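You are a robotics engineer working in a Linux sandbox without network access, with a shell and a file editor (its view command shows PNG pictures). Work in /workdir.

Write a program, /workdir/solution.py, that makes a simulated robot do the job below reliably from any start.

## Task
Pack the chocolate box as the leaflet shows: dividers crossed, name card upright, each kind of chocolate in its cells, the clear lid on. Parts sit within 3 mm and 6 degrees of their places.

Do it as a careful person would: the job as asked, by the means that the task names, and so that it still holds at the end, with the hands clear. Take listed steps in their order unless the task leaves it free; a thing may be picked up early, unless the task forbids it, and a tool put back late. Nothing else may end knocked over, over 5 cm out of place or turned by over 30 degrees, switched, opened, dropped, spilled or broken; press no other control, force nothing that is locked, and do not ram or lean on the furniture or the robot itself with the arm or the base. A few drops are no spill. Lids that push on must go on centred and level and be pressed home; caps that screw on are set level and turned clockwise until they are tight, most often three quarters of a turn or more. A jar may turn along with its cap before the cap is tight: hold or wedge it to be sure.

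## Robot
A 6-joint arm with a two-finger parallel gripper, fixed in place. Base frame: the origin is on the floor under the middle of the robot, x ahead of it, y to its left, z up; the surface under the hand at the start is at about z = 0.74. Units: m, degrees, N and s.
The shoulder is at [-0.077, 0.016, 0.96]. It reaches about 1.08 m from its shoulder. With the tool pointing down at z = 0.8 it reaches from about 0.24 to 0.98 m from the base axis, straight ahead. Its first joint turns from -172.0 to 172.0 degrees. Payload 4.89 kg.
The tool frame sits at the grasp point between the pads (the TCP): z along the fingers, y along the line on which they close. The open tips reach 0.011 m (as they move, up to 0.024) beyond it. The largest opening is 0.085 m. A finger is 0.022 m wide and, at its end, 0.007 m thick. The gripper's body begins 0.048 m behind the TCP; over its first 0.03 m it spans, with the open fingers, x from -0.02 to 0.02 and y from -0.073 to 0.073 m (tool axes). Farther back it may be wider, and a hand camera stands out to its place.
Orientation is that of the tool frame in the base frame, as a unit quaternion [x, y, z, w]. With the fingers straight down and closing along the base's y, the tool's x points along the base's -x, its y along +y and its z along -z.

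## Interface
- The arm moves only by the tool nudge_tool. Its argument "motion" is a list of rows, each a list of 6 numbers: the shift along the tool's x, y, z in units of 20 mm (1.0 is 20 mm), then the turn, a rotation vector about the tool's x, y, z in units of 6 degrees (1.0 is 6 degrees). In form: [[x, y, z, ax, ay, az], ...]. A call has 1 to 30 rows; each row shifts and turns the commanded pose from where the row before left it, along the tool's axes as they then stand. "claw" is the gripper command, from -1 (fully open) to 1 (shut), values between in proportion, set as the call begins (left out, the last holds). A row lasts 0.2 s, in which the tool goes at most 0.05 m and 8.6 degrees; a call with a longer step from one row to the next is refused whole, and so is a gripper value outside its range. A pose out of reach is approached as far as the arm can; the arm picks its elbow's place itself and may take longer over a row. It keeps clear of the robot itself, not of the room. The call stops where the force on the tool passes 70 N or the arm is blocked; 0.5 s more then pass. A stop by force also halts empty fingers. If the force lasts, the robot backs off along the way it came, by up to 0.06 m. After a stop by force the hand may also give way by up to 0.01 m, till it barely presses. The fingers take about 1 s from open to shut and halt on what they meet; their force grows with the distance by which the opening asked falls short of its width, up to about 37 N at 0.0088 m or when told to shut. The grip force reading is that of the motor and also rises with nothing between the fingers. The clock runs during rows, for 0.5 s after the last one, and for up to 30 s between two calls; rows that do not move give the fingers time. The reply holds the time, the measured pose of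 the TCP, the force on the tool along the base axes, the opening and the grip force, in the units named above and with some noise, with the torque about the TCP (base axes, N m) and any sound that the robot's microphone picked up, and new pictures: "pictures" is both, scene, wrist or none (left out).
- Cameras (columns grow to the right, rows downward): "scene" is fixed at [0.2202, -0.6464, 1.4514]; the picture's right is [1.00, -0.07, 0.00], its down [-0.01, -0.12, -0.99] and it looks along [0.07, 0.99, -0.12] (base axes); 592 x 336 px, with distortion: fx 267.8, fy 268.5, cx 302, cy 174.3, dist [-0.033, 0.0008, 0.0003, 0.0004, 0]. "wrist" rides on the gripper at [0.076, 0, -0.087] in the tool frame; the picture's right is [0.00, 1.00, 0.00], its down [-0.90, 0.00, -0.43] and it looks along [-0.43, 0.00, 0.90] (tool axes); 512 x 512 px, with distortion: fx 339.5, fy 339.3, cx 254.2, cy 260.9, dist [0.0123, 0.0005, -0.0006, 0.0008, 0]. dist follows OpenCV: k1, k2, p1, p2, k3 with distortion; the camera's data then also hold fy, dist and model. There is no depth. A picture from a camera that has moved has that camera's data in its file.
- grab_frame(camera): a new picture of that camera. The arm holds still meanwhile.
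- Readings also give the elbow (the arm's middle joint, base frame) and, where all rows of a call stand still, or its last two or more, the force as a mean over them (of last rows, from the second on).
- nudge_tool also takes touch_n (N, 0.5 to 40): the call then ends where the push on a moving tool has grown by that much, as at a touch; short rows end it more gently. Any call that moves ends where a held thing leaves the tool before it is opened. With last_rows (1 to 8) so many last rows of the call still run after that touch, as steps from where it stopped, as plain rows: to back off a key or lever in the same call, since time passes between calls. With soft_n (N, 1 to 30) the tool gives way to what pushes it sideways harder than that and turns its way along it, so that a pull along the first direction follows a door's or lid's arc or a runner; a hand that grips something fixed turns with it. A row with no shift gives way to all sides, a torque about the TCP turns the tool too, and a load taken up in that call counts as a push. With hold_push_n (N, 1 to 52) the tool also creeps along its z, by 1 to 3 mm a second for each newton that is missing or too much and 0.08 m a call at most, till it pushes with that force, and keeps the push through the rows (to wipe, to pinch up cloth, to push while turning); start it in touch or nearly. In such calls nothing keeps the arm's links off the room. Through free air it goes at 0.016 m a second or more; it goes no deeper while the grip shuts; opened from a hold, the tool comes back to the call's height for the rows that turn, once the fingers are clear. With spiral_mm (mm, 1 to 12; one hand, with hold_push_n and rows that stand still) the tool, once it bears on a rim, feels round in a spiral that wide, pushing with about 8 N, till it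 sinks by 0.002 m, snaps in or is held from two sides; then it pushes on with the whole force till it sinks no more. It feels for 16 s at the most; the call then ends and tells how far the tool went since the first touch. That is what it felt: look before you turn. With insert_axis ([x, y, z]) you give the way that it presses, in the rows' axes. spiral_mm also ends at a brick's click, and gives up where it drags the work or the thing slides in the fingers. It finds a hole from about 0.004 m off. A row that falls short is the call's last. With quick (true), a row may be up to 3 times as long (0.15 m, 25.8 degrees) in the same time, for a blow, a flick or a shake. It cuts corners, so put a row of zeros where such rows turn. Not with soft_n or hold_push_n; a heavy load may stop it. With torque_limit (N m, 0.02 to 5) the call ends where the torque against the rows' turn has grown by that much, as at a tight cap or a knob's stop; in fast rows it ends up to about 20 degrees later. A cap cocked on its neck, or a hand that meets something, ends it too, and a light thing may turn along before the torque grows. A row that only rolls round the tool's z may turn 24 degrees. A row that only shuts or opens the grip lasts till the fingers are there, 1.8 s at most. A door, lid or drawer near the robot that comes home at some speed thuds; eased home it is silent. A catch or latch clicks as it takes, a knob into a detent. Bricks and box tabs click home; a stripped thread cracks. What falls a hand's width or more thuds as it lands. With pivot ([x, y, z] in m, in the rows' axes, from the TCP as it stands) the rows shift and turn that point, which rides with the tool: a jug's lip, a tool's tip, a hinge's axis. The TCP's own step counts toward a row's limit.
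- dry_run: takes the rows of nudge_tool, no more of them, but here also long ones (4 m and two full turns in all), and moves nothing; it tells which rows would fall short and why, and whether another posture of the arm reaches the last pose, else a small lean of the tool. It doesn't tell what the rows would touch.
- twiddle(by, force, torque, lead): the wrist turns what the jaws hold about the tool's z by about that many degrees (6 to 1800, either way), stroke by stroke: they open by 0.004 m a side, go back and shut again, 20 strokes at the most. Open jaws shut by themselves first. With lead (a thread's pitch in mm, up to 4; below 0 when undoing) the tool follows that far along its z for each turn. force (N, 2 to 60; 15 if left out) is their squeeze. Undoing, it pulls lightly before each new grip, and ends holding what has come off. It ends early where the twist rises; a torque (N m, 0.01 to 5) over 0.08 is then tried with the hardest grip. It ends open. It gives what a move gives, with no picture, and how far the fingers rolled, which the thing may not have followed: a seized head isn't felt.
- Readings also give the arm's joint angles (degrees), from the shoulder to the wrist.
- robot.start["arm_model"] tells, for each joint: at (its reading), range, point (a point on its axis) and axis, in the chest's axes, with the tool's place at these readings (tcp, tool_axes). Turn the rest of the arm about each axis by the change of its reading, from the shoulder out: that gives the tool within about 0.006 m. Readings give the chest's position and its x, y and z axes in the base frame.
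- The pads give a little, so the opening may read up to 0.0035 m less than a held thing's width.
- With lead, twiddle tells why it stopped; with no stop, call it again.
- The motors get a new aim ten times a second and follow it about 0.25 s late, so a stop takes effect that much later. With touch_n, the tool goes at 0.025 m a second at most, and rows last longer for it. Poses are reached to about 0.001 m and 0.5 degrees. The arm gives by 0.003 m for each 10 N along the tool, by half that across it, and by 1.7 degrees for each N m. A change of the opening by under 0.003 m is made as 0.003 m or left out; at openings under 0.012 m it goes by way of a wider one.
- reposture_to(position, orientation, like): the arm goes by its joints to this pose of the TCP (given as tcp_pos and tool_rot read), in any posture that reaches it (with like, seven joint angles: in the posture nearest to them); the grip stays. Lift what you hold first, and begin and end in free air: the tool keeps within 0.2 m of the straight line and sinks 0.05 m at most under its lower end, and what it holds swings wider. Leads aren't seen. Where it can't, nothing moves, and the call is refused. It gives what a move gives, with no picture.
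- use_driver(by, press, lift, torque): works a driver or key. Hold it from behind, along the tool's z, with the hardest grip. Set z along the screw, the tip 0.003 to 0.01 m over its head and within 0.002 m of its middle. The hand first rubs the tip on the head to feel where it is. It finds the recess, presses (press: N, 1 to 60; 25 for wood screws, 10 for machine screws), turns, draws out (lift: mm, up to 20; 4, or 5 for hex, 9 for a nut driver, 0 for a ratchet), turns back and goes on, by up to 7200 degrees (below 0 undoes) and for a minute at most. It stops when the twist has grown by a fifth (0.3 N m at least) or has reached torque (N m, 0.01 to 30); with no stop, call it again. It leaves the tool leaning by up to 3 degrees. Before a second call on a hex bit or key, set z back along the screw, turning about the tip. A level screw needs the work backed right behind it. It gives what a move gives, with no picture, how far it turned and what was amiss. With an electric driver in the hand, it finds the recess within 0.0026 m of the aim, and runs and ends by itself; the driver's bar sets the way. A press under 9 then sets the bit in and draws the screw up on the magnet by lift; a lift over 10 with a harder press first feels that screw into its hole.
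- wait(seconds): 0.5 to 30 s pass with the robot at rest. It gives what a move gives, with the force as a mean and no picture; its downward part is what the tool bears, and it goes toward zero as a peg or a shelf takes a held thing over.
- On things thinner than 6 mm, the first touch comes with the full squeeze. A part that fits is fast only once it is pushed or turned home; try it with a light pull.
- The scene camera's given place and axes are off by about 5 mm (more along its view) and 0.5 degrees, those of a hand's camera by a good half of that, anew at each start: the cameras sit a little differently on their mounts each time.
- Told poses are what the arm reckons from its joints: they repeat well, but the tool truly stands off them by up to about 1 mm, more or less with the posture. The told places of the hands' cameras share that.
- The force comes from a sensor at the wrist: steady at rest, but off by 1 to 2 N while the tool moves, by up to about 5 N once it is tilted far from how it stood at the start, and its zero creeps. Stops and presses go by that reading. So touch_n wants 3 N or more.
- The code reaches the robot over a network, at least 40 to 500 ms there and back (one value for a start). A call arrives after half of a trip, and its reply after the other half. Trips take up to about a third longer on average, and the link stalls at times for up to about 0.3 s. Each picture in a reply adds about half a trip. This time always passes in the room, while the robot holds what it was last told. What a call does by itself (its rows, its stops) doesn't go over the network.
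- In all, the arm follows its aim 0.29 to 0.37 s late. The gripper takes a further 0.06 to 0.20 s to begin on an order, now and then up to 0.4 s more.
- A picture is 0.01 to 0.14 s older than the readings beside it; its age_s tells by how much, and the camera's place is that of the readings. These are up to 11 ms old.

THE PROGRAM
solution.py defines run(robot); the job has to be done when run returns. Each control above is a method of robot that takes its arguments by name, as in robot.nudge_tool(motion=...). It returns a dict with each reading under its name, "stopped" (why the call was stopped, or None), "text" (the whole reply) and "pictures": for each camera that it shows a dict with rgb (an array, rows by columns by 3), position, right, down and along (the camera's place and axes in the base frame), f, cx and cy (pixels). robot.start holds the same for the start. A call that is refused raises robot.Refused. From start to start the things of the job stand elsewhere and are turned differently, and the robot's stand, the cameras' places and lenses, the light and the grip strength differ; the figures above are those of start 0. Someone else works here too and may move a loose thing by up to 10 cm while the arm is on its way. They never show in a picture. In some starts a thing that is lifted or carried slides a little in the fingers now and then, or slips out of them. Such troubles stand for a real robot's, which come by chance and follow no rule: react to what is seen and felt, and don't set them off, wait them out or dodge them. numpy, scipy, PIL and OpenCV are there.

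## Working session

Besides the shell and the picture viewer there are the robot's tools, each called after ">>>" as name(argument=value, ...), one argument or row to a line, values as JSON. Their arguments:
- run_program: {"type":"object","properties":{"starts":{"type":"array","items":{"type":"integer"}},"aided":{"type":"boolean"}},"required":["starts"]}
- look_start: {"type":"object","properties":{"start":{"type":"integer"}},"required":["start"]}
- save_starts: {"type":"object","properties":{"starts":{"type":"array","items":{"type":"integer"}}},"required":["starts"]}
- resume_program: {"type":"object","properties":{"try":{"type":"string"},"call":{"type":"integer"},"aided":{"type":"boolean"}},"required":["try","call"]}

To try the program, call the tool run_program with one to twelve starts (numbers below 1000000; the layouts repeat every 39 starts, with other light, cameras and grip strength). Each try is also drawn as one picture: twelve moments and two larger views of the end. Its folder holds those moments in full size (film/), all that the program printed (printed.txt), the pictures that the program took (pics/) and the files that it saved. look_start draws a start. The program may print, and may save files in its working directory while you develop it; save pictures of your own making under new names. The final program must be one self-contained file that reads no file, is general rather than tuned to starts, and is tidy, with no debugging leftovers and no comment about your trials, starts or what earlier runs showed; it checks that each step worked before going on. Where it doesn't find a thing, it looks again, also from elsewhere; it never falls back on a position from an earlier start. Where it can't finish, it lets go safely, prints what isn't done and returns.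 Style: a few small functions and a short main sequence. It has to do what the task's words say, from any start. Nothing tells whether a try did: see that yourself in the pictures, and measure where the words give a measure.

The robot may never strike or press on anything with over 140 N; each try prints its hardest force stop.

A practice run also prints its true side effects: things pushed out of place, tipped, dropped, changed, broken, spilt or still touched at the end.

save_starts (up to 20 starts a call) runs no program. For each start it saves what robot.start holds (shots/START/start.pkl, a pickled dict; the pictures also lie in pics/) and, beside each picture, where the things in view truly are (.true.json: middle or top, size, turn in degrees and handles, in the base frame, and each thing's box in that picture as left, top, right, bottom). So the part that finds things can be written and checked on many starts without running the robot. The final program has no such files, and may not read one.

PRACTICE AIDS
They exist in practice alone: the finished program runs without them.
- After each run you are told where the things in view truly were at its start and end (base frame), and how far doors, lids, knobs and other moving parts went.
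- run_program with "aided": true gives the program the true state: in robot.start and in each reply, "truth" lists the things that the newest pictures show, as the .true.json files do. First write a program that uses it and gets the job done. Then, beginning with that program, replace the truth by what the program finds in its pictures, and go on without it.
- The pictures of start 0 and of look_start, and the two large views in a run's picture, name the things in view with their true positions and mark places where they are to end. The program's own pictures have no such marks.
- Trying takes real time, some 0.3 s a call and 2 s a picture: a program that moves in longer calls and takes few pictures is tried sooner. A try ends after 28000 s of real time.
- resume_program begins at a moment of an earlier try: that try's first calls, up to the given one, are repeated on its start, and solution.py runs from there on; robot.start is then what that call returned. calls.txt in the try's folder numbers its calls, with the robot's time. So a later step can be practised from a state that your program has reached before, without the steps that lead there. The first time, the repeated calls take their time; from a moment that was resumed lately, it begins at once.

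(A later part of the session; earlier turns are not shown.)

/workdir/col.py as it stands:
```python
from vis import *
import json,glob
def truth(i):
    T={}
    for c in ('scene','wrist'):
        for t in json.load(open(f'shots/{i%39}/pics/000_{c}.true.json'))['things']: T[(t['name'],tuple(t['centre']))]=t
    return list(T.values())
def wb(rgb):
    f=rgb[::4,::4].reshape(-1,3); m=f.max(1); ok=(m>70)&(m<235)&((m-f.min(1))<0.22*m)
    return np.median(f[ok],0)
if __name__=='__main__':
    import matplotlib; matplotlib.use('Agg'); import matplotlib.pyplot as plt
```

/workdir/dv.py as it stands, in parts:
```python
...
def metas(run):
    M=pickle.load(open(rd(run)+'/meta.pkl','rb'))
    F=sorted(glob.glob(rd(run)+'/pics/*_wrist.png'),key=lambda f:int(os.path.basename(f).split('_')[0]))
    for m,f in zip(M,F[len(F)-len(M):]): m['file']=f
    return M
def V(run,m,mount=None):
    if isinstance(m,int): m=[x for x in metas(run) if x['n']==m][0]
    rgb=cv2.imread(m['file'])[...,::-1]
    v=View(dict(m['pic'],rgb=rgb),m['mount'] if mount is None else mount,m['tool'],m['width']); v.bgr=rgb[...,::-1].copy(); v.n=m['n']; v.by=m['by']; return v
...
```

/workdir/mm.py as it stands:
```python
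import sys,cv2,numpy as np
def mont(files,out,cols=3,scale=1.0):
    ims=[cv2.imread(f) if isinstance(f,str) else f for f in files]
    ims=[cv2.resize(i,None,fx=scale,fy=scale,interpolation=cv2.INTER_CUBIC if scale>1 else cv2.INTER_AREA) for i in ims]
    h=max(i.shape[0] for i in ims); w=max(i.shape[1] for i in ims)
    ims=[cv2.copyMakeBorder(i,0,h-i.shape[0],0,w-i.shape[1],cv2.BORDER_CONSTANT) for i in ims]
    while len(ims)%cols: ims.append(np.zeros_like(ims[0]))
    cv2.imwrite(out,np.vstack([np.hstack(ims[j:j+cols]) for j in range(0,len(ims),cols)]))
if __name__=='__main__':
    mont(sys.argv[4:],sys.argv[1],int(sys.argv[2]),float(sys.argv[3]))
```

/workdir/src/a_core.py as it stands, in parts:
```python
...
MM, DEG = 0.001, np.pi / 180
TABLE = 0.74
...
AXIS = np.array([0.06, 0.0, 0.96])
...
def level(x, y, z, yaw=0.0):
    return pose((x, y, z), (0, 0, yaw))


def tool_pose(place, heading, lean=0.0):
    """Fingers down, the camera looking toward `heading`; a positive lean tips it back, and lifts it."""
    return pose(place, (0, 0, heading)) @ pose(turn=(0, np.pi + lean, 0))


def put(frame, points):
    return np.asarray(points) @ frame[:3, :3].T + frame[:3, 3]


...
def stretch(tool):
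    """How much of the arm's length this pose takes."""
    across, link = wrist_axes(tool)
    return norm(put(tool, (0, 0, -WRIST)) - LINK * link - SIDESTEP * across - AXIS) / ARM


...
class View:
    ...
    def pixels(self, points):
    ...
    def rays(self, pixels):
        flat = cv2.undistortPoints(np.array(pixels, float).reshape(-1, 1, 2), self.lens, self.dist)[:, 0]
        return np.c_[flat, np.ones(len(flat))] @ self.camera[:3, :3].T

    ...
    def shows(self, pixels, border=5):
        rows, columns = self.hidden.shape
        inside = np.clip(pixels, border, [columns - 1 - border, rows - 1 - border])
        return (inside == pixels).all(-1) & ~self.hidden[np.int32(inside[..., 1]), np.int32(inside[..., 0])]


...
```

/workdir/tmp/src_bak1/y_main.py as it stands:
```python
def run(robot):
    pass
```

```bash
cd /workdir && cat src/d_sweets.py src/e_scene.py
```

```text
# ---------------------------------------------------------------- chocolates: seeing them

SLAB = 0.01
MIDDLE = pose((0, 0, 0.0105))


class Kind:
    """A kind of chocolate: its frame is at the middle of its base, and its sides are `straight` so far up."""

    def __init__(self, name, colour, edge, body, straight, trim, top):
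        self.name, self.colour, self.edge, self.shape = f"{name} chocolate", colour, edge, [body]
        self.trim, self.top = trim, [top]
        self.square = len(body) < 20
        self.size, self.straight = 2 * body[:, 0].max(), straight * MM

    def spun(self, frame):
        """The poses in which it fills the same space."""
        return [frame @ level(0, 0, 0, turn * DEG) for turn in range(0, 360, 90 if self.square else 15)]


DARK = Kind("dark", black, sombre, turned((13.3, 0), (13.4, 19.3), (12.2, 20.7)), 19.5,
            berry, turned((7, 21), (6.5, 24), (3, 27)))
MILK = Kind("milk", brown, brown, block((12.4, 12.4, 0), (12.5, 12.5, 19.8), (11, 11, 21)), 19.5,
            gold, turned((5, 22), (4.3, 24.5)))
PINK = Kind("pink", rosy, rosy, turned((13.4, 0), (13.6, 15), (8.5, 24.2)), 15,
            rosy, turned((13.6, 14), (13.6, 15), (8.5, 24.2)))
WHITE = Kind("white", cream, cream, turned((13.4, 0), (13.5, 20), (12.8, 20.7)), 19.5,
             berry, turned((8.7, 20.9), (8.7, 21)))
KINDS = [DARK, MILK, PINK, WHITE]
PATTERN = [[DARK, WHITE, MILK, PINK], [MILK, DARK, DARK, MILK], [PINK, MILK, WHITE, DARK]]
CELLS = [(kind, level(-0.06 + 0.04 * column, 0.036 - 0.04 * row, FLOOR))
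         for row, kinds in enumerate(PATTERN) for column, kind in enumerate(kinds)]


class Spot:
    """Where a loose chocolate seems to be."""

    def __init__(self, kind, place, score):
        self.kind, self.place, self.score = kind, place, score
        self.tries = 0


def covers(thing, place, half_sides):
    return thing.pose is not None and (np.abs(put(inv(thing.pose), place)[:2]) < np.array(half_sides) * MM).all()


def spot_chocolates(views, middle, span):
    """Small patches of a chocolate's colour on a plain ground, the clearest first."""
    middle = np.r_[middle[:2], TABLE + 0.017]
    chart = Chart(views, plain, middle, span, 0.002)
    large = cv2.dilate(cv2.erode(1 - cv2.blur(chart.share, (5, 5)), disc(10)), disc(14))
    ground = ramp(chart.around(0.02, 0.032), 0.25, 0.55) * (1 - large)
    spots = []
    for kind in KINDS:
        chart = Chart(views, kind.colour, middle, span, 0.002)
        score = (chart.around(0, 0.012) - 1.5 * chart.around(0.021, 0.028)) * ground
        for row, column in np.argwhere((score > 0.2) & (score == cv2.dilate(score, disc(9)))):
            spots.append(Spot(kind, chart.place(row, column), score[row, column]))
    kept = []
    for spot in sorted(spots, key=lambda each: -each.score):
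        if all(norm(spot.place - other.place) > 0.02 for other in kept):
            kept.append(spot)
    return kept


def trim_score(views, kind, frame):
    """From -1 to 1: whether the decoration shows wherever this pose turns the top to a camera."""
    if kind is PINK:
        return 0.0
    radius = kind.top[0][:, 0].max() / MM
    points, scores = put(frame, turned(*[(radius * part, 21.5) for part in (0.27, 0.6, 0.92)])), []
    for view in views:
        sight = view.camera[:3, 3] - points[0]
        share = np.percentile(kind.trim(*tones(view.sample(view.pixels(points)[None]))), 85)
        scores.append(ramp(frame[:3, 2] @ sight / norm(sight), 0.05, 0.3) * (2 * share - 1))
    return np.mean(scores)


def lowest(kind, frame):
    return put(frame, kind.shape[0])[:, 2].min()


def fit_chocolate(views, kind, guess, tipping=0.0, reaches=(14, 8, 4, 3)):
    """A chocolate's pose near a guess, and how well it fits; `tipping` is how far its tilt may stray."""
    def place(numbers, _=None):
        return guess @ MIDDLE @ pose(numbers[:3], numbers[3:]) @ inv(MIDDLE)

    spread = [0.008] * 3 + [tipping + 1e-6] * 2 + [0.3 if kind.square else 1e-6]
    numbers, match = fit(views, kind.shape, kind.edge, place, spread, reaches)
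    frame = place(numbers)
    afloat = np.abs(lowest(kind, frame) - TABLE - np.array([0, FLOOR, SLAB])).min()
    return frame, match + 0.2 * trim_score(views, kind, frame) - 0.3 * ramp(afloat, 0.002, 0.006)


def lie_of(views, kind, place):
    """How the chocolate at about this place stands or lies, and how well that fits."""
    def guesses(tilt, turns):
        return [level(*place[:2], TABLE + 0.017, turn * DEG) @ pose(turn=(0, tilt * DEG, 0)) @ inv(MIDDLE) for turn in turns]

    upright = best_of(fit_chocolate(views, kind, each) for each in guesses(0, (0, 30, 60) if kind.square else (0,)))
    if upright[1] > 0.95:
        return upright
    tipped = guesses(25, range(0, 360, 60)) + guesses(100, range(0, 360, 30)) + guesses(180, (0, 45))
    frame, match = best_of(fit_chocolate(views, kind, each, 0.3) for each in tipped)
    if tilt_of(frame) < 14 * DEG or match < upright[1] + 0.05:
        return upright
    if not kind.square:
        frame = frame @ level(0, 0, 0, np.arctan2(frame[2, 1], frame[2, 0]))
    return frame, match
# ---------------------------------------------------------------- what is on the table

class Scene:
    def __init__(self):
        self.parts = make_parts()
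        self.box = Thing("box", BOX, maroon, crimson, 0.015)
        self.rack = Thing("rack", RACK, warm, warm, 0.016)
        self.lid = Thing("lid", LID, crimson, crimson, 0.04)
        self.loose, self.packed = [], []
        self.surveys, self.table, self.front = 0, None, None
        self.note_fitted(None)

    def note_fitted(self, part):
        """Bring the looks of the rack and the box up to date when the parts up to this one have moved over."""
        left = self.parts[self.parts.index(part) + 1:] if part else self.parts
        card = self.parts[-1]
        self.rack.shape = RACK + [put(each.slot, each.shape[0]) for each in left if not each.is_card]
        self.rack.screens = [put(card.slot, CARD_SCREEN)] * bool(left)
        self.box.screens = [put(card.place, CARD_SCREEN)] * (not left)

    def survey(self, hand):
        """Look over the whole table for the rack, the lid, the chocolates and free room."""
        hand.grip(0.085)
        views = survey(hand, self.box.pose[:3, 3], (0, 9, -9)[self.surveys % 3] * DEG)
        for thing in (self.rack, self.lid):
            frame, match = thing.search(views)
            if thing.pose is None or match > 0.55:
                thing.pose = frame
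        self.note(views, self.box.pose[:3, 3], 0.62, 0.62)
        self.table = Chart(views, bare, self.box.pose[:3, 3], 0.5, 0.005)
        lid = self.lid.pose[:3, 3]
        back = sum((lid - other)[:2] / norm((lid - other)[:2]) for other in (AXIS, self.box.pose[:3, 3]))
        self.front = inv(max((self.lid.pose @ level(0, 0, 0, turn * np.pi / 2) for turn in range(4)),
                             key=lambda frame: frame[:2, 1] @ back))
        self.surveys += 1

    def note(self, views, middle, span, well_seen):
        """Bring the list of loose chocolates up to date from pictures of a place."""
        taken = ((self.box, (92, 76)), (self.rack, (50, 102)), (self.lid, (92, 76)))
        spots = [spot for spot in spot_chocolates(views, middle, span)
                 if norm((spot.place - AXIS)[:2]) < 1.1 and not any(covers(thing, spot.place, size) for thing, size in taken)]
        for old in self.loose:
            again = [spot for spot in spots if norm(spot.place - old.place) < 0.025]
            for spot in again:
                spot.tries = old.tries
            if norm((old.place - middle)[:2]) > well_seen:
                spots = [spot for spot in spots if spot not in again] + [old]
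        self.loose = spots

    def solids(self, place):
        """What the hand may meet on its way to a place: (pose, half length, half width, rounding, height) in mm."""
        box = self.box.pose
        solids = [(box @ self.parts[-1].place, 79, 2, 0, 32), (self.rack.pose, 45, 97, 0, 14),
                  (self.lid.pose, 88, 72, 0, 37), (self.lid.pose, 34, 11, 0, 54)]
        small = [(box @ cell, 12.5 * kind.square, 12.5 * kind.square, 13.5 * (not kind.square), 25) for kind, cell in self.packed]
        small += [(level(*spot.place[:2], TABLE), 0, 0, 18, 37) for spot in self.loose if spot.score > 0.3]
        solids += [solid for solid in small if norm((solid[0][:3, 3] - place)[:2]) > 0.018]
        return solids + [(box, 88, 72, 0, 5), (box, 84, 68, 0, 23)] * (not covers(self.box, place, (84, 68)))

    def clearance(self, points, place):
        """How far each point is from the things round a place."""
        gaps = []
        for frame, length, width, rounding, height in self.solids(place):
            local = put(inv(frame), points) / MM
            beyond = np.abs(local[..., :2]) - (length, width)
            aside = norm(np.maximum(beyond, 0), axis=-1) + np.minimum(beyond.max(-1), 0) - rounding
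            gaps.append(np.maximum(aside, local[..., 2] - height))
        return np.min(gaps, 0) * MM

    def overhang(self, points, place):
        """How far each point reaches behind the work, where the leaflets stand."""
        local = put(self.front, points)
        return np.maximum(local[..., 1] - 0.25 * local[..., 2] - max(put(self.front, place)[1] + 0.035, -0.03), 0)

    def easiest(self, frames, hold, width):
        """Of the tool's poses that have a held thing at one of these frames: the one with most room, and its merit."""
        tools = [frame @ inv(hold) for frame in frames]
        tools = [tool for tool in tools if tool[2, 2] < -np.cos(48.5 * DEG) and abs(tool[2, 1]) < 0.35 and reachable(tool)]
        if not tools:
            return None, -np.inf
        place, shape = put(frames[0], MIDDLE[:3, 3]), hand_points(width)
        points = np.array([put(tool, shape) for tool in tools])
        room = np.minimum(self.clearance(points, place).min(1), 0.006) - 0.3 * self.overhang(points, place).max(1)
        merits = [gap / MM - 0.5 * roll_of(tool) - 10 * abs(tool[2, 1]) for tool, gap in zip(tools, room)]
        return best_of(zip(tools, merits))

    def free_place(self, near):
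        """A bare patch of table, well within reach."""
        share = self.table.around(0, 0.05) + self.table.around(0.05, 0.11)
        places = self.table.corner + np.insert(np.argwhere(share > -1)[:, ::-1], 2, 0, axis=1) * self.table.cell
        merit = (share.ravel() + 3 * np.minimum(self.clearance(places - (0, 0, 1), AXIS), 0.09)
                 - 3 * np.maximum(np.abs(norm((places - AXIS)[:, :2], axis=1) - 0.56) - 0.1, 0)
                 - 0.2 * norm(places - near, axis=1))
        return places[merit.argmax()]
```

```bash
cd /workdir && cat src/f_pack.py src/g_lid.py src/y_main.py src/zdev.py build.py
```

```text
# ---------------------------------------------------------------- chocolates: moving them

def inspect(hand, scene, spot):
    """Look at a chocolate from two sides; returns its pose."""
    hand.grip(0.085)
    place, kind = spot.place, spot.kind
    spot.tries += 1
    for distance in (0.33, 0.15) if spot.score < 0.6 else (0.15,):
        views = [hand.look_at(place, distance, bearing(place) + turn * DEG, 30 * DEG) for turn in (30, -30)]
        scene.note(views, place, 0.13, 0.05)
        near = [each.place for each in scene.loose if each.kind is kind and norm(each.place - place) < 0.03]
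        if not near:
            raise Trouble(f"no {kind.name} is where one seemed to be")
        place = near[0]
    frame, match = lie_of(views, kind, place)
    if match < 0.45:
        raise Trouble(f"it is unclear how the {kind.name} lies")
    return frame


def plan_direct(scene, kind, frame, cell):
    """The best grip that takes an upright chocolate straight to its cell: (tool, hold), merit."""
    options = []
    for lean in np.array([0, -8, 8, -16, 16, -24, 24]) * DEG:
        hold = holding(kind.straight - 0.007, 0, lean)
        tool, merit = scene.easiest(kind.spun(frame), hold, kind.size + 0.007)
        ease = scene.easiest(kind.spun(raised(scene.box.pose @ cell, 0.005)), hold, kind.size + 0.004)[1]
        options.append(((tool, hold), merit + min(ease, 1) - 12 * abs(lean)))
    return best_of(options)


def plan_regrip(scene, kind, frame, place):
    """The best grip for setting a chocolate down at a place, upright if that can be: (tool, hold, last tool), merit."""
    options = []
    for lean in np.arange(-180, 180, 8) * DEG:
        hold = holding(kind.straight / 2, 0, lean)
        tool, merit = scene.easiest(kind.spun(frame), hold, kind.size + 0.007)
        for tilt, cost in ((0, 0), (12, 1), (-12, 1), (24, 2.5), (-24, 2.5), (90, 9), (-90, 9)) if tool is not None else ():
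            lying = pose(turn=(0, tilt * DEG, 0))
            ends = [level(*place[:2], TABLE - lowest(kind, lying), turn * DEG) @ lying for turn in range(0, 360, 30)]
            end, ease = scene.easiest(ends, hold, kind.size + 0.007)
            if end is not None:
                options.append(((tool, hold, end), merit + ease - cost + 3 * abs(tool[2, 2]) + 3 * abs(end[2, 2])))
    if not options:
        raise Trouble(f"the {kind.name} is out of reach")
    return best_of(options)


def pick_chocolate(hand, scene, kind, frame, tool, hold):
    """Take a chocolate, after a last look from just above it; returns its pose in the tool's frame."""
    hand.grip(kind.size + 0.007)
    hand.travel(within_reach(raised(tool, 0.035)))
    shift, match = fit([hand.look()], kind.shape, kind.edge, lambda n, _: pose((*n, 0)) @ frame, (0.003, 0.003), (8, 4, 3))
    if match < 0.35 or norm(shift) > 0.005:
        raise Trouble(f"the {kind.name} has moved")
    tool = pose((*shift, 0)) @ tool
    hand.move(raised(tool, 0.022), step=0.006)
    if hand.lower(tool) > 0.006:
        raise Trouble(f"the fingers met something beside the {kind.name}")
    if hand.state["stopped"]:
        hand.rise(0.001)
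    hand.take(kind.name, kind.size - 0.005, kind.size + 0.005)
    hold = pose((inv(hand.pose) @ tool)[:3, 3] * (1, 0, 1)) @ hold
    scene.loose = [each for each in scene.loose if norm((each.place - put(frame, MIDDLE[:3, 3]))[:2]) > 0.018]
    hand.rise(0.03)
    return hold


def move_aside(hand, scene, kind, frame):
    """Set a chocolate down on a free patch of table, upright if one grip can do that; returns its spot."""
    place = scene.free_place(frame[:3, 3])
    (tool, hold, end), _ = plan_regrip(scene, kind, frame, place)
    end = end @ hold @ inv(pick_chocolate(hand, scene, kind, frame, tool, hold))
    hand.travel(raised(end, 0.025))
    hand.lower(raised(end, -0.002))
    hand.let_go()
    scene.loose.append(Spot(kind, np.r_[place[:2], TABLE + 0.017], 1))
    return scene.loose[-1]


def fetch(hand, scene, kind, cell):
    """Take a chocolate of a kind, upright; returns its pose in the tool's frame."""
    if not any(spot.kind is kind and spot.tries < 4 for spot in scene.loose):
        scene.survey(hand)
    spots = [spot for spot in scene.loose if spot.kind is kind]
    if not spots:
        raise Trouble(f"no {kind.name} is to be seen")
    spot = max(spots, key=lambda each: each.score - 0.15 * each.tries)
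    for _ in range(4):
        frame = inspect(hand, scene, spot)
        grip, merit = plan_direct(scene, kind, frame, cell) if tilt_of(frame) < DEG else (None, -np.inf)
        if merit > -4:
            return pick_chocolate(hand, scene, kind, frame, *grip)
        spot = move_aside(hand, scene, kind, frame)
    raise Trouble(f"the {kind.name} will not stand upright")


def set_in_cell(hand, scene, kind, cell, hold):
    """Lower a held chocolate until the fingertips are just above the dividers, and open them a little."""
    box = scene.box
    end = scene.easiest(kind.spun(raised(box.pose @ cell, 0.005)), hold, kind.size + 0.004)[0]
    if end is None:
        raise Trouble("the box is out of reach")
    way = inv(box.pose) @ raised(end, TABLE + 0.0237 - put(end, hand_points(kind.size))[:, 2].min())
    hover(hand, box, raised(way, 0.035))
    hand.move(raised(box.pose @ way, 0.025), step=0.01)
    if hand.lower(box.pose @ way) > 0.005:
        raise Trouble(f"the {kind.name} does not go into its cell")
    hand.let_go(0.005)


def in_cell(view, box, kind, cell):
    """Whether a picture shows a chocolate of this kind in the middle of a cell."""
    shift, match = fit([view], kind.top, kind.trim, lambda n, _: box.pose @ cell @ level(*n, 0), (0.006, 0.006), (8, 4, 3))
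    dbg('CELL', kind.name, r3(shift), match)
    return match > 0.45 and norm(shift) < 0.0026


def pack_chocolate(hand, scene, kind, cell):
    set_in_cell(hand, scene, kind, cell, fetch(hand, scene, kind, cell))
    scene.packed.append((kind, cell))
    hand.grip(0.085)
    if not in_cell(seek(hand, scene.box), scene.box, kind, cell):
        print("NOT IN CELL", kind.name, cell[:2, 3])
# ---------------------------------------------------------------- the lid

LID_HOMES = [level(0, 0, 0.005, turn) for turn in (0, np.pi)]


def plan_lid(scene):
    """The best grip on the lid's bow, by its knot or by its ends: (hold, width)."""
    options = []
    for turn, width in ((0, 0.016), (np.pi, 0.016), (np.pi / 2, 0.068), (-np.pi / 2, 0.068)):
        for lean in np.arange(-32, 33, 8) * DEG:
            hold = holding(0.039 + 0.011 * abs(np.sin(lean)), turn, lean, width)
            tool = raised(scene.lid.pose @ inv(hold), 0.03)
            end = min((raised(scene.box.pose @ home @ inv(hold), 0.03) for home in LID_HOMES), key=roll_of)
            overhang = scene.overhang(put(tool, hand_points(width)), scene.lid.pose[:3, 3]).max()
            if reachable(tool) and reachable(end):
                options.append(((hold, width), -12 * abs(lean) - 40 * overhang - 20 * width - 0.5 * max(map(roll_of, (tool, end)))))
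    if not options:
        raise Trouble("the lid is out of reach")
    return best_of(options)[0]


def take_lid(hand, scene):
    """Lift the lid by its bow; returns its pose in the tool's frame."""
    lid = scene.lid
    hand.grip(0.085)
    seek(hand, lid)
    hold, width = plan_lid(scene)
    hand.grip(width + 0.012)
    for height in (0.06, 0.025):
        hand.travel(within_reach(raised(lid.pose @ inv(hold), height)))
        lid.pose, match = lid.fit([hand.look()], lid.pose, 0.002, (10, 5, 3))
        if match < 0.6:
            raise Trouble("the lid has moved")
    if hand.lower(lid.pose @ inv(hold), 5) > 0.003:
        raise Trouble("the fingers met something at the lid")
    hand.take("lid's bow", width - 0.005, width + 0.005)
    hold = inv(hand.pose) @ lid.pose
    hand.rise(0.05)
    view = hand.look()
    return inv(view.tool) @ lid.fit([view], view.tool @ hold, 0.002, (10, 5, 3))[0]


def close_box(hand, scene):
    box = scene.box
    hold = take_lid(hand, scene)
    way = min((home @ inv(hold) for home in LID_HOMES), key=lambda each: roll_of(box.pose @ each))
    hover(hand, box, raised(way, 0.045))
    hand.move(raised(box.pose @ way, 0.036), step=0.005)
    if hand.lower(raised(box.pose @ way, -0.003), 6, 0.002) > 0.0055:
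        raise Trouble("the lid does not go down")
    hand.press(20)
    hand.let_go(0.012)
# ---------------------------------------------------------------- the job

def free_hand(hand):
    """Put back what the fingers still hold, and rise clear."""
    try:
        if hand.held:
            hand.rise(0.03)
            hand.travel(within_reach(raised(hand.origin, 0.03)))
            hand.lower(hand.origin)
            hand.let_go()
    except Trouble:
        pass
    hand.move(within_reach(raised(hand.aim, max(CARRY - hand.aim[2, 3], 0))), step=0.01)


def persist(hand, step, *things):
    """Do a step, beginning it afresh when it goes wrong."""
    for _ in range(6):
        try:
            return step(hand, *things)
        except (Trouble, hand.robot.Refused) as trouble:
            print(f"Trying again: {trouble}")
            free_hand(hand)
    raise Trouble("six tries failed")


def run(robot):
    hand, scene = Hand(robot), Scene()
    steps = [("finding the box", calibrate, scene.box), ("finding the parts", scene.survey)]
    steps += [(part.name, fit_part, scene, part) for part in scene.parts]
    steps += [(kind.name, pack_chocolate, scene, kind, cell) for kind, cell in CELLS]
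    steps += [("lid", close_box, scene)]
    try:
        while steps:
            persist(hand, *steps[0][1:])
            steps.pop(0)
        print("The box is packed.")
    except Trouble:
        print("Not done:", ", ".join(step[0] for step in steps))
    free_hand(hand)
    hand.grip(0.085)
    seek(hand, scene.box)
import pickle, sys, time
_meta = []
def r3(x, k=1000, n=1): return np.round(np.array(x) * k, n).tolist()
def P(f): return f"{r3(f[:3,3])} yaw {yaw_of(f)/DEG:.2f} tilt {np.degrees(np.arccos(np.clip(f[2,2],-1,1))):.1f}"
_log = open('dev.txt', 'w')
def dbg(*a): print(*a, file=_log, flush=True)
_calls = [0]
class _Robot:
    def __init__(s, r): s.r = r; s.start = r.start; s.Refused = r.Refused
    def __getattr__(s, n):
        def f(**k):
            out = getattr(s.r, n)(**k); _calls[0] += 1
            if out.get('stopped') or 'touch_n' in k or 'claw' in k or 'hold_push_n' in k or 'sound' in out.get('text',''):
                dbg(f"   #{_calls[0]} {n} { {a:(round(b,3) if isinstance(b,float) else b) for a,b in k.items() if a!='motion'} } tcp {out.get('tcp_pos')} F {out.get('contact_force')} w {out.get('width')} g {out.get('grasp_force')} STOP {out.get('stopped')}", [l for l in out['text'].splitlines() if 'sound' in l])
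            return out
        return f
_look = Hand.look
def _look2(self):
    v = _look(self); v.n = _calls[0]
    pic = {k: x for k, x in self.state['pictures']['wrist'].items() if k != 'rgb'}
    _meta.append(dict(n=v.n, pic=pic, mount=self.mount, tool=v.tool, width=v.width, by=sys._getframe(1).f_code.co_name, truth=self.state.get('truth')))
    pickle.dump(_meta, open('meta.pkl', 'wb'))
    dbg(f"  look #{v.n} by {_meta[-1]['by']} t={self.state['time_s']}")
    return v
Hand.look = _look2
def _trace(name, owner=None):
    f = getattr(owner, name) if owner else globals()[name]
    def show(x):
        if isinstance(x, np.ndarray): return P(x) if x.shape == (4, 4) else str(r3(x, 1, 4))[:150] if x.ndim < 2 else '#'
        if isinstance(x, (tuple, list)): return '(' + ', '.join(show(y) for y in x[:14]) + ')'
        if isinstance(x, (float, np.floating)): return f'{x:.4f}'
        if hasattr(x, 'name'): return x.name + (' ' + P(x.pose) if getattr(x, 'pose', None) is not None else '')
        return str(x)[:60] if isinstance(x, (str, int, bool, np.bool_, type(None))) else '.'
    def g(*a, **k):
        t = time.process_time()
        try: out = f(*a, **k)
        except Trouble as e: dbg(f' {name} TROUBLE {e}'); raise
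        dbg(f' {name}{show(a)} -> {show(out)} [{time.process_time()-t:.1f}s]'); return out
    if owner: setattr(owner, name, g)
    else: globals()[name] = g
_run = run
def run(robot):
    for n in 'calibrate front_score seek fit_slot fit_hold insert take_part in_place inspect lie_of plan_direct plan_regrip pick_chocolate set_in_cell pack_chocolate plan_lid take_lid close_box free_hand fit_part move_aside'.split():
        if n in globals(): _trace(n)
    _trace('lower', Hand); _trace('track', Thing); _trace('fit', Thing)
    (globals().get('TEST') or _run)(_Robot(robot))
import sys,glob
parts=[open(f).read().strip() for f in sorted(glob.glob('src/[a-y]_*.py'))]
text='\n\n\n'.join(parts)+'\n'
if len(sys.argv)>1 and sys.argv[1]!='final':
    text+='\n\n'+open('src/zdev.py').read()
    for f in sys.argv[1:]:
        if f!='dev': text+='\n\n'+open(f).read()
open('solution.py','w').write(text)
compile(text,'solution.py','exec'); print(len(text.splitlines()),'lines')
```

```bash
cd /workdir; cat ed.py dv.py lg.sh t20.py cb.py; ls runs; ls runs/016* | head -30
```

```text
def sub(p,a,b,n=1):
    p='/workdir/src/'+p; s=open(p).read(); assert s.count(a)>=1,(p,a); open(p,'w').write(s.replace(a,b) if n==0 else s.replace(a,b,n))
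def redef(p,name,new):
    """replace a top-level def/class, or a method (name starts with '.')"""
    import re
    p='/workdir/src/'+p; s=open(p).read()
    if name[0]=='.': m=re.search(r'^    def %s\(.*?(?=\n\n    def |\n\n    @|\n\n\n|\n?\Z)'%name[1:],s,re.S|re.M)
    else: m=re.search(r'^(def|class) %s\b.*?(?=\n\n\n|\n?\Z)'%name,s,re.S|re.M)
    assert m,(p,name); a,b=m.span()
    if not new: a-=2 if name[0]=='.' else 3
    open(p,'w').write(s[:a]+new.strip('\n')+s[b:])
import pickle,numpy as np,cv2,time,glob,sys,os
from mm import mont
from col import truth
for _f in sorted(glob.glob('/workdir/src/[a-x]_*.py')): exec(compile(open(_f).read(),_f,'exec'))
def r3(x, k=1000, n=1): return np.round(np.array(x) * k, n).tolist()
def P(f): return f"{r3(f[:3,3])} yaw {yaw_of(f)/DEG:.2f} tilt {np.degrees(np.arccos(np.clip(f[2,2],-1,1))):.1f}"
def rd(run):
    return run if os.path.isdir(run) else sorted(glob.glob(f'/workdir/runs/*{run}'))[-1]
def metas(run):
    M=pickle.load(open(rd(run)+'/meta.pkl','rb'))
    F=sorted(glob.glob(rd(run)+'/pics/*_wrist.png'),key=lambda f:int(os.path.basename(f).split('_')[0]))
    for m,f in zip(M,F[len(F)-len(M):]): m['file']=f
    return M
def V(run,m,mount=None):
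    if isinstance(m,int): m=[x for x in metas(run) if x['n']==m][0]
    rgb=cv2.imread(m['file'])[...,::-1]
    v=View(dict(m['pic'],rgb=rgb),m['mount'] if mount is None else mount,m['tool'],m['width']); v.bgr=rgb[...,::-1].copy(); v.n=m['n']; v.by=m['by']; return v
def draw(v,shape,frame,col=(0,255,0),k=1,im=None):
    im=cv2.resize(v.bgr,None,fx=k,fy=k,interpolation=cv2.INTER_CUBIC) if im is None else im
    pts,_=silhouette(v,shape,frame)
    for p in v.pixels(put(frame,pts)): cv2.circle(im,tuple(np.int32(np.round((p+.5)*k-.5))),0 if k<2 else 1,col,-1)
    return im
def lab(v,im=None):
    im=v.bgr.copy() if im is None else im; cv2.putText(im,f'{v.n} {v.by}',(4,16),0,.55,(0,255,255),1); return im
if __name__=='__main__':
    run=sys.argv[1]; ns=[int(x) for x in sys.argv[4:]] or [m['n'] for m in metas(run)]
    mont([lab(V(run,n)) for n in ns],'/workdir/tmp/m.png',int(sys.argv[2]),float(sys.argv[3]))
#!/bin/bash
# lg.sh RUN pattern before after
grep -v "claw\|^ fit(" runs/*$1/dev.txt | grep -B${3:-6} -A${4:-2} -- "$2" | cut -c1-${5:-230}
from cb import *
def black2(red,yellow,light): return black(red,yellow,light)*ramp(red-yellow,.42,.25)*ramp(yellow,.2,.12)
def brown2(red,yellow,light): return brown(red,yellow,light)*ramp(yellow-1.3*red,.12,0)
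def cream2(red,yellow,light): return cream(red,yellow,light)*ramp(yellow,.38,.26)
COL={DARK:black2,MILK:brown2,PINK:rosy,WHITE:cream2}
def one(s):
    run=f'016_start{s}'; B=log_boxes(run); out=[]; k=0; ims=[]
    for l in open(rd(run)+'/dev.txt'):
        if 'look #' in l: last=int(re.search(r'#(\d+)',l).group(1))
        if l.startswith('CELL'):
            k+=1
            if k%3: continue
            v=V(run,last); box=B[last][1]
            for kind in KINDS:
                ch=Chart([v],COL[kind],put(box,(0,0,.024)),.11,.001); sc=ch.around(0,.011)
                pl=put(inv(box),ch.corner+np.insert(np.argwhere(sc>-9)[:,::-1],2,0,axis=1)*ch.cell); sc=sc.ravel()
                ok=(np.abs(pl[:,:2]+(0,.003))<(.074,.055)).all(1); own=[]
                for kk,c in CELLS[:k]:
                    d=norm((pl-c[:3,3])[:,:2],axis=1); ok&=d>.02
                    if kk is kind: own.append(sc[d<.004].max())
                out.append((s,KINDS.index(kind),sc[ok].max(),min(own,default=np.nan)))
            if k==6: ims=[np.hstack([v.bgr[80:400,96:416]]+[cv2.cvtColor(np.uint8(255*COL[kk](*v.tones)),cv2.COLOR_GRAY2BGR)[80:400,96:416] for kk in (DARK,MILK)])]
    return out,ims
if __name__=='__main__':
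    O=Pool(2).map(one,range(101,112)); R=np.array(sum([o[0] for o in O],[]))
    for k in range(4): a=R[R[:,1]==k]; print(KINDS[k].name,'false',np.round(np.percentile(a[:,2],[50,90,100]),2),'true',np.round(np.nanpercentile(a[:,3],[0,10,50]),2))
    mont(sum([o[1] for o in O],[])[:8],'tmp/m.png',2,.75)
from dv import *
import re
from multiprocessing import Pool
def log_boxes(run):
    """box pose fitted at each look"""
    out={}; last=None
    for l in open(rd(run)+'/dev.txt'):
        if 'look #' in l: last=int(re.search(r'#(\d+)',l).group(1))
        g=re.match(r' (track|seek|calibrate)\((?:\., )?box \[([-\d.]+), ([-\d.]+), [-\d.]+\] yaw ([-\d.]+)',l)
        if g: out[last]=(g.group(1),level(float(g.group(2))*MM,float(g.group(3))*MM,TABLE,float(g.group(4))*DEG))
    return out
def mv(m): return r3(m[:3,3]),r3(Rotation.from_matrix(m[:3,:3]).as_rotvec(),1/DEG,2)
def bundle(views,box,extra=False):
    def place(n,view):
        view.mount=base@pose(n[3:6],n[6:9]); return box@level(n[0],n[1],n[9] if extra else 0,n[2])
    base=views[0].mount
    n,m=fit(views,BOX,crimson,place,[.01,.01,.1]+[.01]*3+[1*DEG]*3+[.003]*extra,(8,5,3,3))
    f=[place(n,v) for v in views][0]; return views[0].mount,f,m
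def one(s):
    run=f'016_start{s}'; M=metas(run); B=log_boxes(run); nc=[n for n in B if B[n][0]=='calibrate'][-1]
    i=[m['n'] for m in M].index(nc); mount=M[-1]['mount']
    cal=[V(run,m,mount) for m in M[i-3:i+1]]
    hov=[V(run,m) for m in M if m['by']=='hover'][:(2 if s==100 else 10)]
    t=f'{s} cal {mv(mount)} '
    m,f,q=bundle(cal+hov,B[nc][1]); t+=f' all {mv(m)} {q:.2f} d {mv(inv(B[nc][1])@f)[0]}'
    m,f,q=bundle(cal+hov,B[nc][1],True); t+=f'\n      +z {mv(m)} {q:.2f} d {mv(inv(B[nc][1])@f)[0]}'
    return t
if __name__=='__main__':
    for t in Pool(4).map(one,range(100,112)): print(t)
002_start1
004_start27
005_start30
006_start30
007_start40
007_start42
007_start43
007_start45
007_start51
007_start56
007_start58
007_start59
007_start62
007_start63
007_start67
007_start72
008_start78
008_start79
008_start80
008_start82
008_start92
008_start98
009_start78
009_start79
009_start80
009_start98
010_start137
010_start81
010_start82
010_start84
010_start90
010_start97
011_start81
012_start137
012_start81
012_start84
012_start97
013_start137
013_start81
013_start84
013_start97
014_start97
015_start97
016_start100
016_start101
016_start102
016_start103
016_start104
016_start105
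016_start106
016_start107
016_start108
016_start109
016_start110
016_start111
runs/016_start100:
calls.txt
dev.txt
film
film.png
meta.pkl
pics
printed.txt
solution.py

runs/016_start101:
calls.txt
dev.txt
film
film.png
meta.pkl
pics
printed.txt
solution.py

runs/016_start102:
calls.txt
dev.txt
film
film.png
meta.pkl
pics
printed.txt
solution.py
```

View /workdir/start0/pics/000_scene.png

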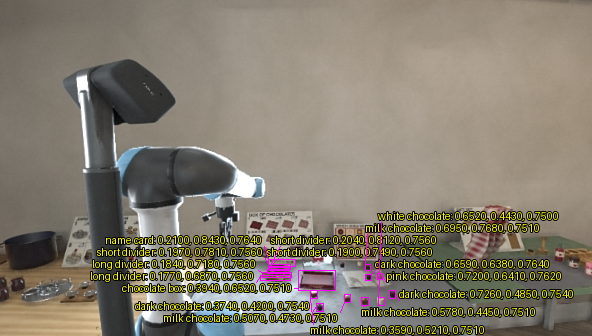

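View /workdir/start0/pics/000_wrist.png

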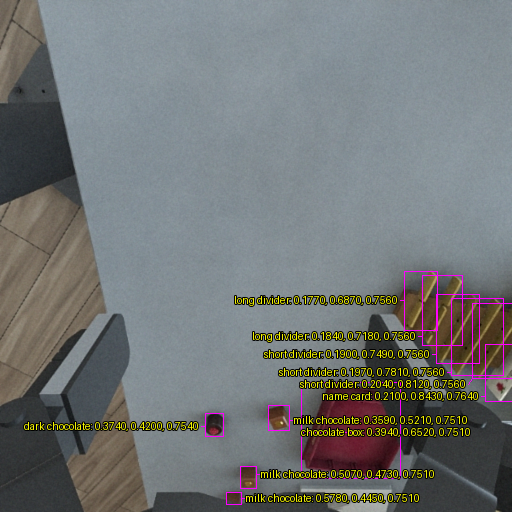

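```bash
cd /workdir && cat sv.py && python sv.py 016_start102 016_start104 016_start108 016_start111 && python -c "
import cv2; print(cv2.imread('tmp/m.png').shape)"
```

```text
from dv import *
import re
def survey_of(run,k=0):
    M=metas(run); S=[m for m in M if m['by']=='survey'][6*k:6*k+6]
    l=[l for l in open(rd(run)+'/dev.txt') if l.startswith(' calibrate(')][-1]
    g=re.search(r'box \[([-\d.]+), ([-\d.]+), [-\d.]+\] yaw ([-\d.]+)',l)
    sc=Scene(); sc.box.pose=level(float(g.group(1))*MM,float(g.group(2))*MM,TABLE,float(g.group(3))*DEG)
    views=[V(run,m) for m in S]
    return sc,views
def ortho(views,middle,span,cell=.002):
    ch=[Chart(views,lambda r,y,l,i=i:[l-r-y,l-r,l][i],middle,span,cell) for i in range(3)]
    return np.uint8(np.clip(np.exp(np.stack([c.share for c in ch],-1))*128,0,255)).copy(),ch[0]
def do_survey(sc,views):
    class H:
        def grip(s,w): pass
    g=sc.survey.__func__.__globals__; old=g['survey']; g['survey']=lambda *a:views
    try: sc.survey(H())
    finally: g['survey']=old
def show(sc,views):
    im,ch=ortho(views,np.r_[sc.box.pose[:2,3]+(.08,.05),TABLE+.017],.5)
    im=im[::-1].copy()
    px=lambda p:(int((p[0]-ch.corner[0])/ch.cell),len(im)-1-int((p[1]-ch.corner[1])/ch.cell))
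    for s in sc.loose:
        cv2.circle(im,px(s.place),10,(0,255,0),1); cv2.putText(im,f'{s.kind.name[0]}{int(s.score*100)}',tuple(np.add(px(s.place),(9,-6))),0,.4,(255,255,0),1)
    for t in (sc.lid,sc.rack,sc.box): cv2.drawMarker(im,px(t.pose[:3,3]),(0,255,255))
    cv2.line(im,*[px(put(inv(sc.front),(x,0,0))) for x in(-.6,.6)],(0,0,255))
    return im
if __name__=='__main__':
    ims=[]
    for run in sys.argv[1:]:
        sc,views=survey_of(run); do_survey(sc,views); im=show(sc,views); cv2.putText(im,run,(4,16),0,.55,(0,255,255),1); ims.append(im)
    mont(ims,'tmp/m.png',3,1)
(1000, 1500, 3)
```

View /workdir/tmp/m.png

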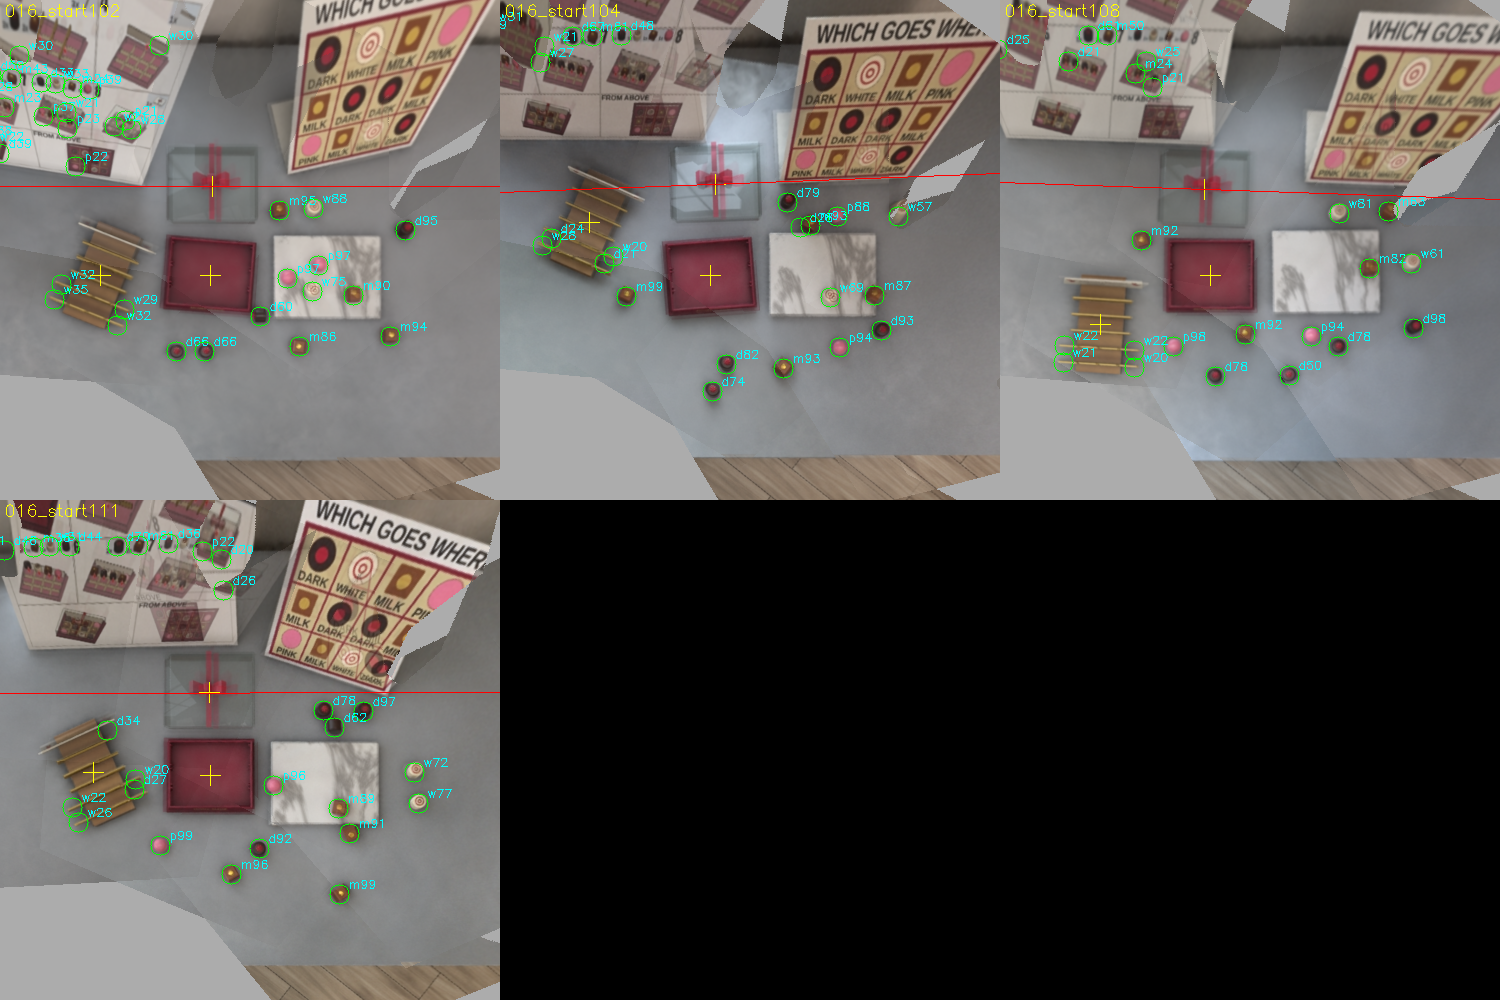

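```bash
cd /workdir && cat > t21.py <<'E'
from dv import *
v0=V('016_start102',metas('016_start102')[0]); rel=inv(v0.tool)@v0.told
def cover(spec):
    pts=np.array([[AXIS[0]+r*np.cos((60+b)*DEG),r*np.sin((60+b)*DEG),TABLE+.017] for r in np.arange(.35,1.1,.02) for b in np.arange(-46,47,1.5)])
    best=np.zeros(len(pts)); cnt=np.zeros(len(pts)); ok=[]
    for turn,radius,lean in spec:
        way=(60+turn)*DEG; t=tool_pose(put(level(*AXIS[:2],TABLE,way),(radius,0,.36)),way,lean*DEG); ok.append(round(stretch(t),2))
        v0.told=t@rel; s=v0.shows(v0.pixels(pts),12); rays=pts-v0.told[:3,3]; c=-rays[:,2]/norm(rays,axis=1)
        best=np.maximum(best,s*c); cnt+=s
    return np.degrees(np.arccos(best)).reshape(-1,62),ok
for spec in ([(26,.56,0),(0,.56,0),(-28,.56,0),(-26,.8,0),(-4,.8,0),(20,.8,0)],[(26,.56,0),(0,.56,0),(-28,.56,0),(-26,.8,-12),(-4,.8,-12),(20,.8,-12)],[(26,.54,0),(0,.54,0),(-28,.54,0),(-28,.82,-16),(-8,.82,-16),(18,.82,-16)]):
    a,ok=cover(spec); print(ok)
    for row in a[::-2]: print(''.join('#' if x>89 else str(int(x//10)) for x in row[::-1]))
E
python t21.py
```

```text
[np.float64(0.72), np.float64(0.72), np.float64(0.72), np.float64(0.96), np.float64(0.96), np.float64(0.96)]
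####444555544444444444445554444444444444554444444444445555444#
####444455533333333333335553333333333333553333333333333554444#
####444433333333333333333333333333333333333333333333333333444#
####4333333333332223333333333333222333333333333222333333333344
####3333333222222222222233322222222222223322222222222223333333
####3333322222222222222222222222222222222222222222222222233333
4###3332222221111111112222222111111111222222111111111222222333
44##3322222111111111111122211111111111112211111111111112222233
33333222221111000000011112111100000001111111100000011111222223
33332222211111000000011111111100000001111111000000001111222223
33332222211111000000011111111100000001111111100000001111222222
32222222222211110001111222221111000111122221111001111122222222
22222221111111111111222211111111111112222221111111111111222222
22221111111111111111111111111111111111111111111111111111111222
22111111100000000011111111000000000111111111100000000011111112
21111111000000000001111110000000000001111111000000000001111111
21111111000000000001111110000000000011111111000000000001111111
#######1111100011111####11111000111111#####1111100011111######
##############################################################
[np.float64(0.72), np.float64(0.72), np.float64(0.72), np.float64(0.9), np.float64(0.9), np.float64(0.9)]
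####444444444444444444444444444444444444444444444444444444444#
####444444444443333344444444444333334444444444333344444444444#
####444444333333333333333433333333333333333333333333333344444#
####444333333333333333333333333333333333333333333333333333344#
#####33333333322222223333333332222222333333322222222333333333#
#####33333222222222222222322222222222222222222222222222233333#
4####33322222221111122222222222111112222222222111122222222333#
44###332222211111111111222221111111111122221111111111122222334
33333322221111110001111112111111000111111111110000111112222233
33333333333111000000011113311100000001111111100000001113333333
33332222222222222222222222222222222222222222222222222222222333
32222222222222222222222222222222222222222222222222222222222222
22222221111111111111222211111111111112222221111111111111222222
22221111111111111111111111111111111111111111111111111111111222
22111111100000000011111111000000000111111111100000000011111112
21111111000000000001111110000000000001111111000000000001111111
21111111000000000001111110000000000011111111000000000001111111
#######1111100011111####11111000111111#####1111100011111######
##############################################################
[np.float64(0.7), np.float64(0.7), np.float64(0.7), np.float64(0.9), np.float64(0.9), np.float64(0.9)]
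#####544444444444444444444444444444444444444444444444444444444
####5544444444433333333444444444333333334444433333333344444444
####5544444333333333333333343333333333333333333333333333334444
#####544333333333333333333333333333333333333333333333333333344
#####443333333222222222233333332222222222333222222222223333333
#####44333322222222222222223222222222222222222222222222223333#
#####44332222221111111222222222221111111222222111111122222233#
4####44322222111111111111222221111111111112211111111111222223#
433##33333333111000000111333331110000001113311100000111333##33
33333333333333333333333333333333333333333333333333333333333333
33333332222222222222333322222222222222333332222222222222333333
33222222222222222222222222222222222222222222222222222222222223
22222222221111111122222222211111111222222222221111111122222222
22222111111111111111111111111111111111122111111111111111112222
22211111111000001111111111110000001111111111111000001111111122
21111111000000000001111110000000000001111111000000000001111111
11111110000000000000111110000000000001111110000000000000111111
21111111100000000011111111000000000011111111100000000011111111
##############################################################
```

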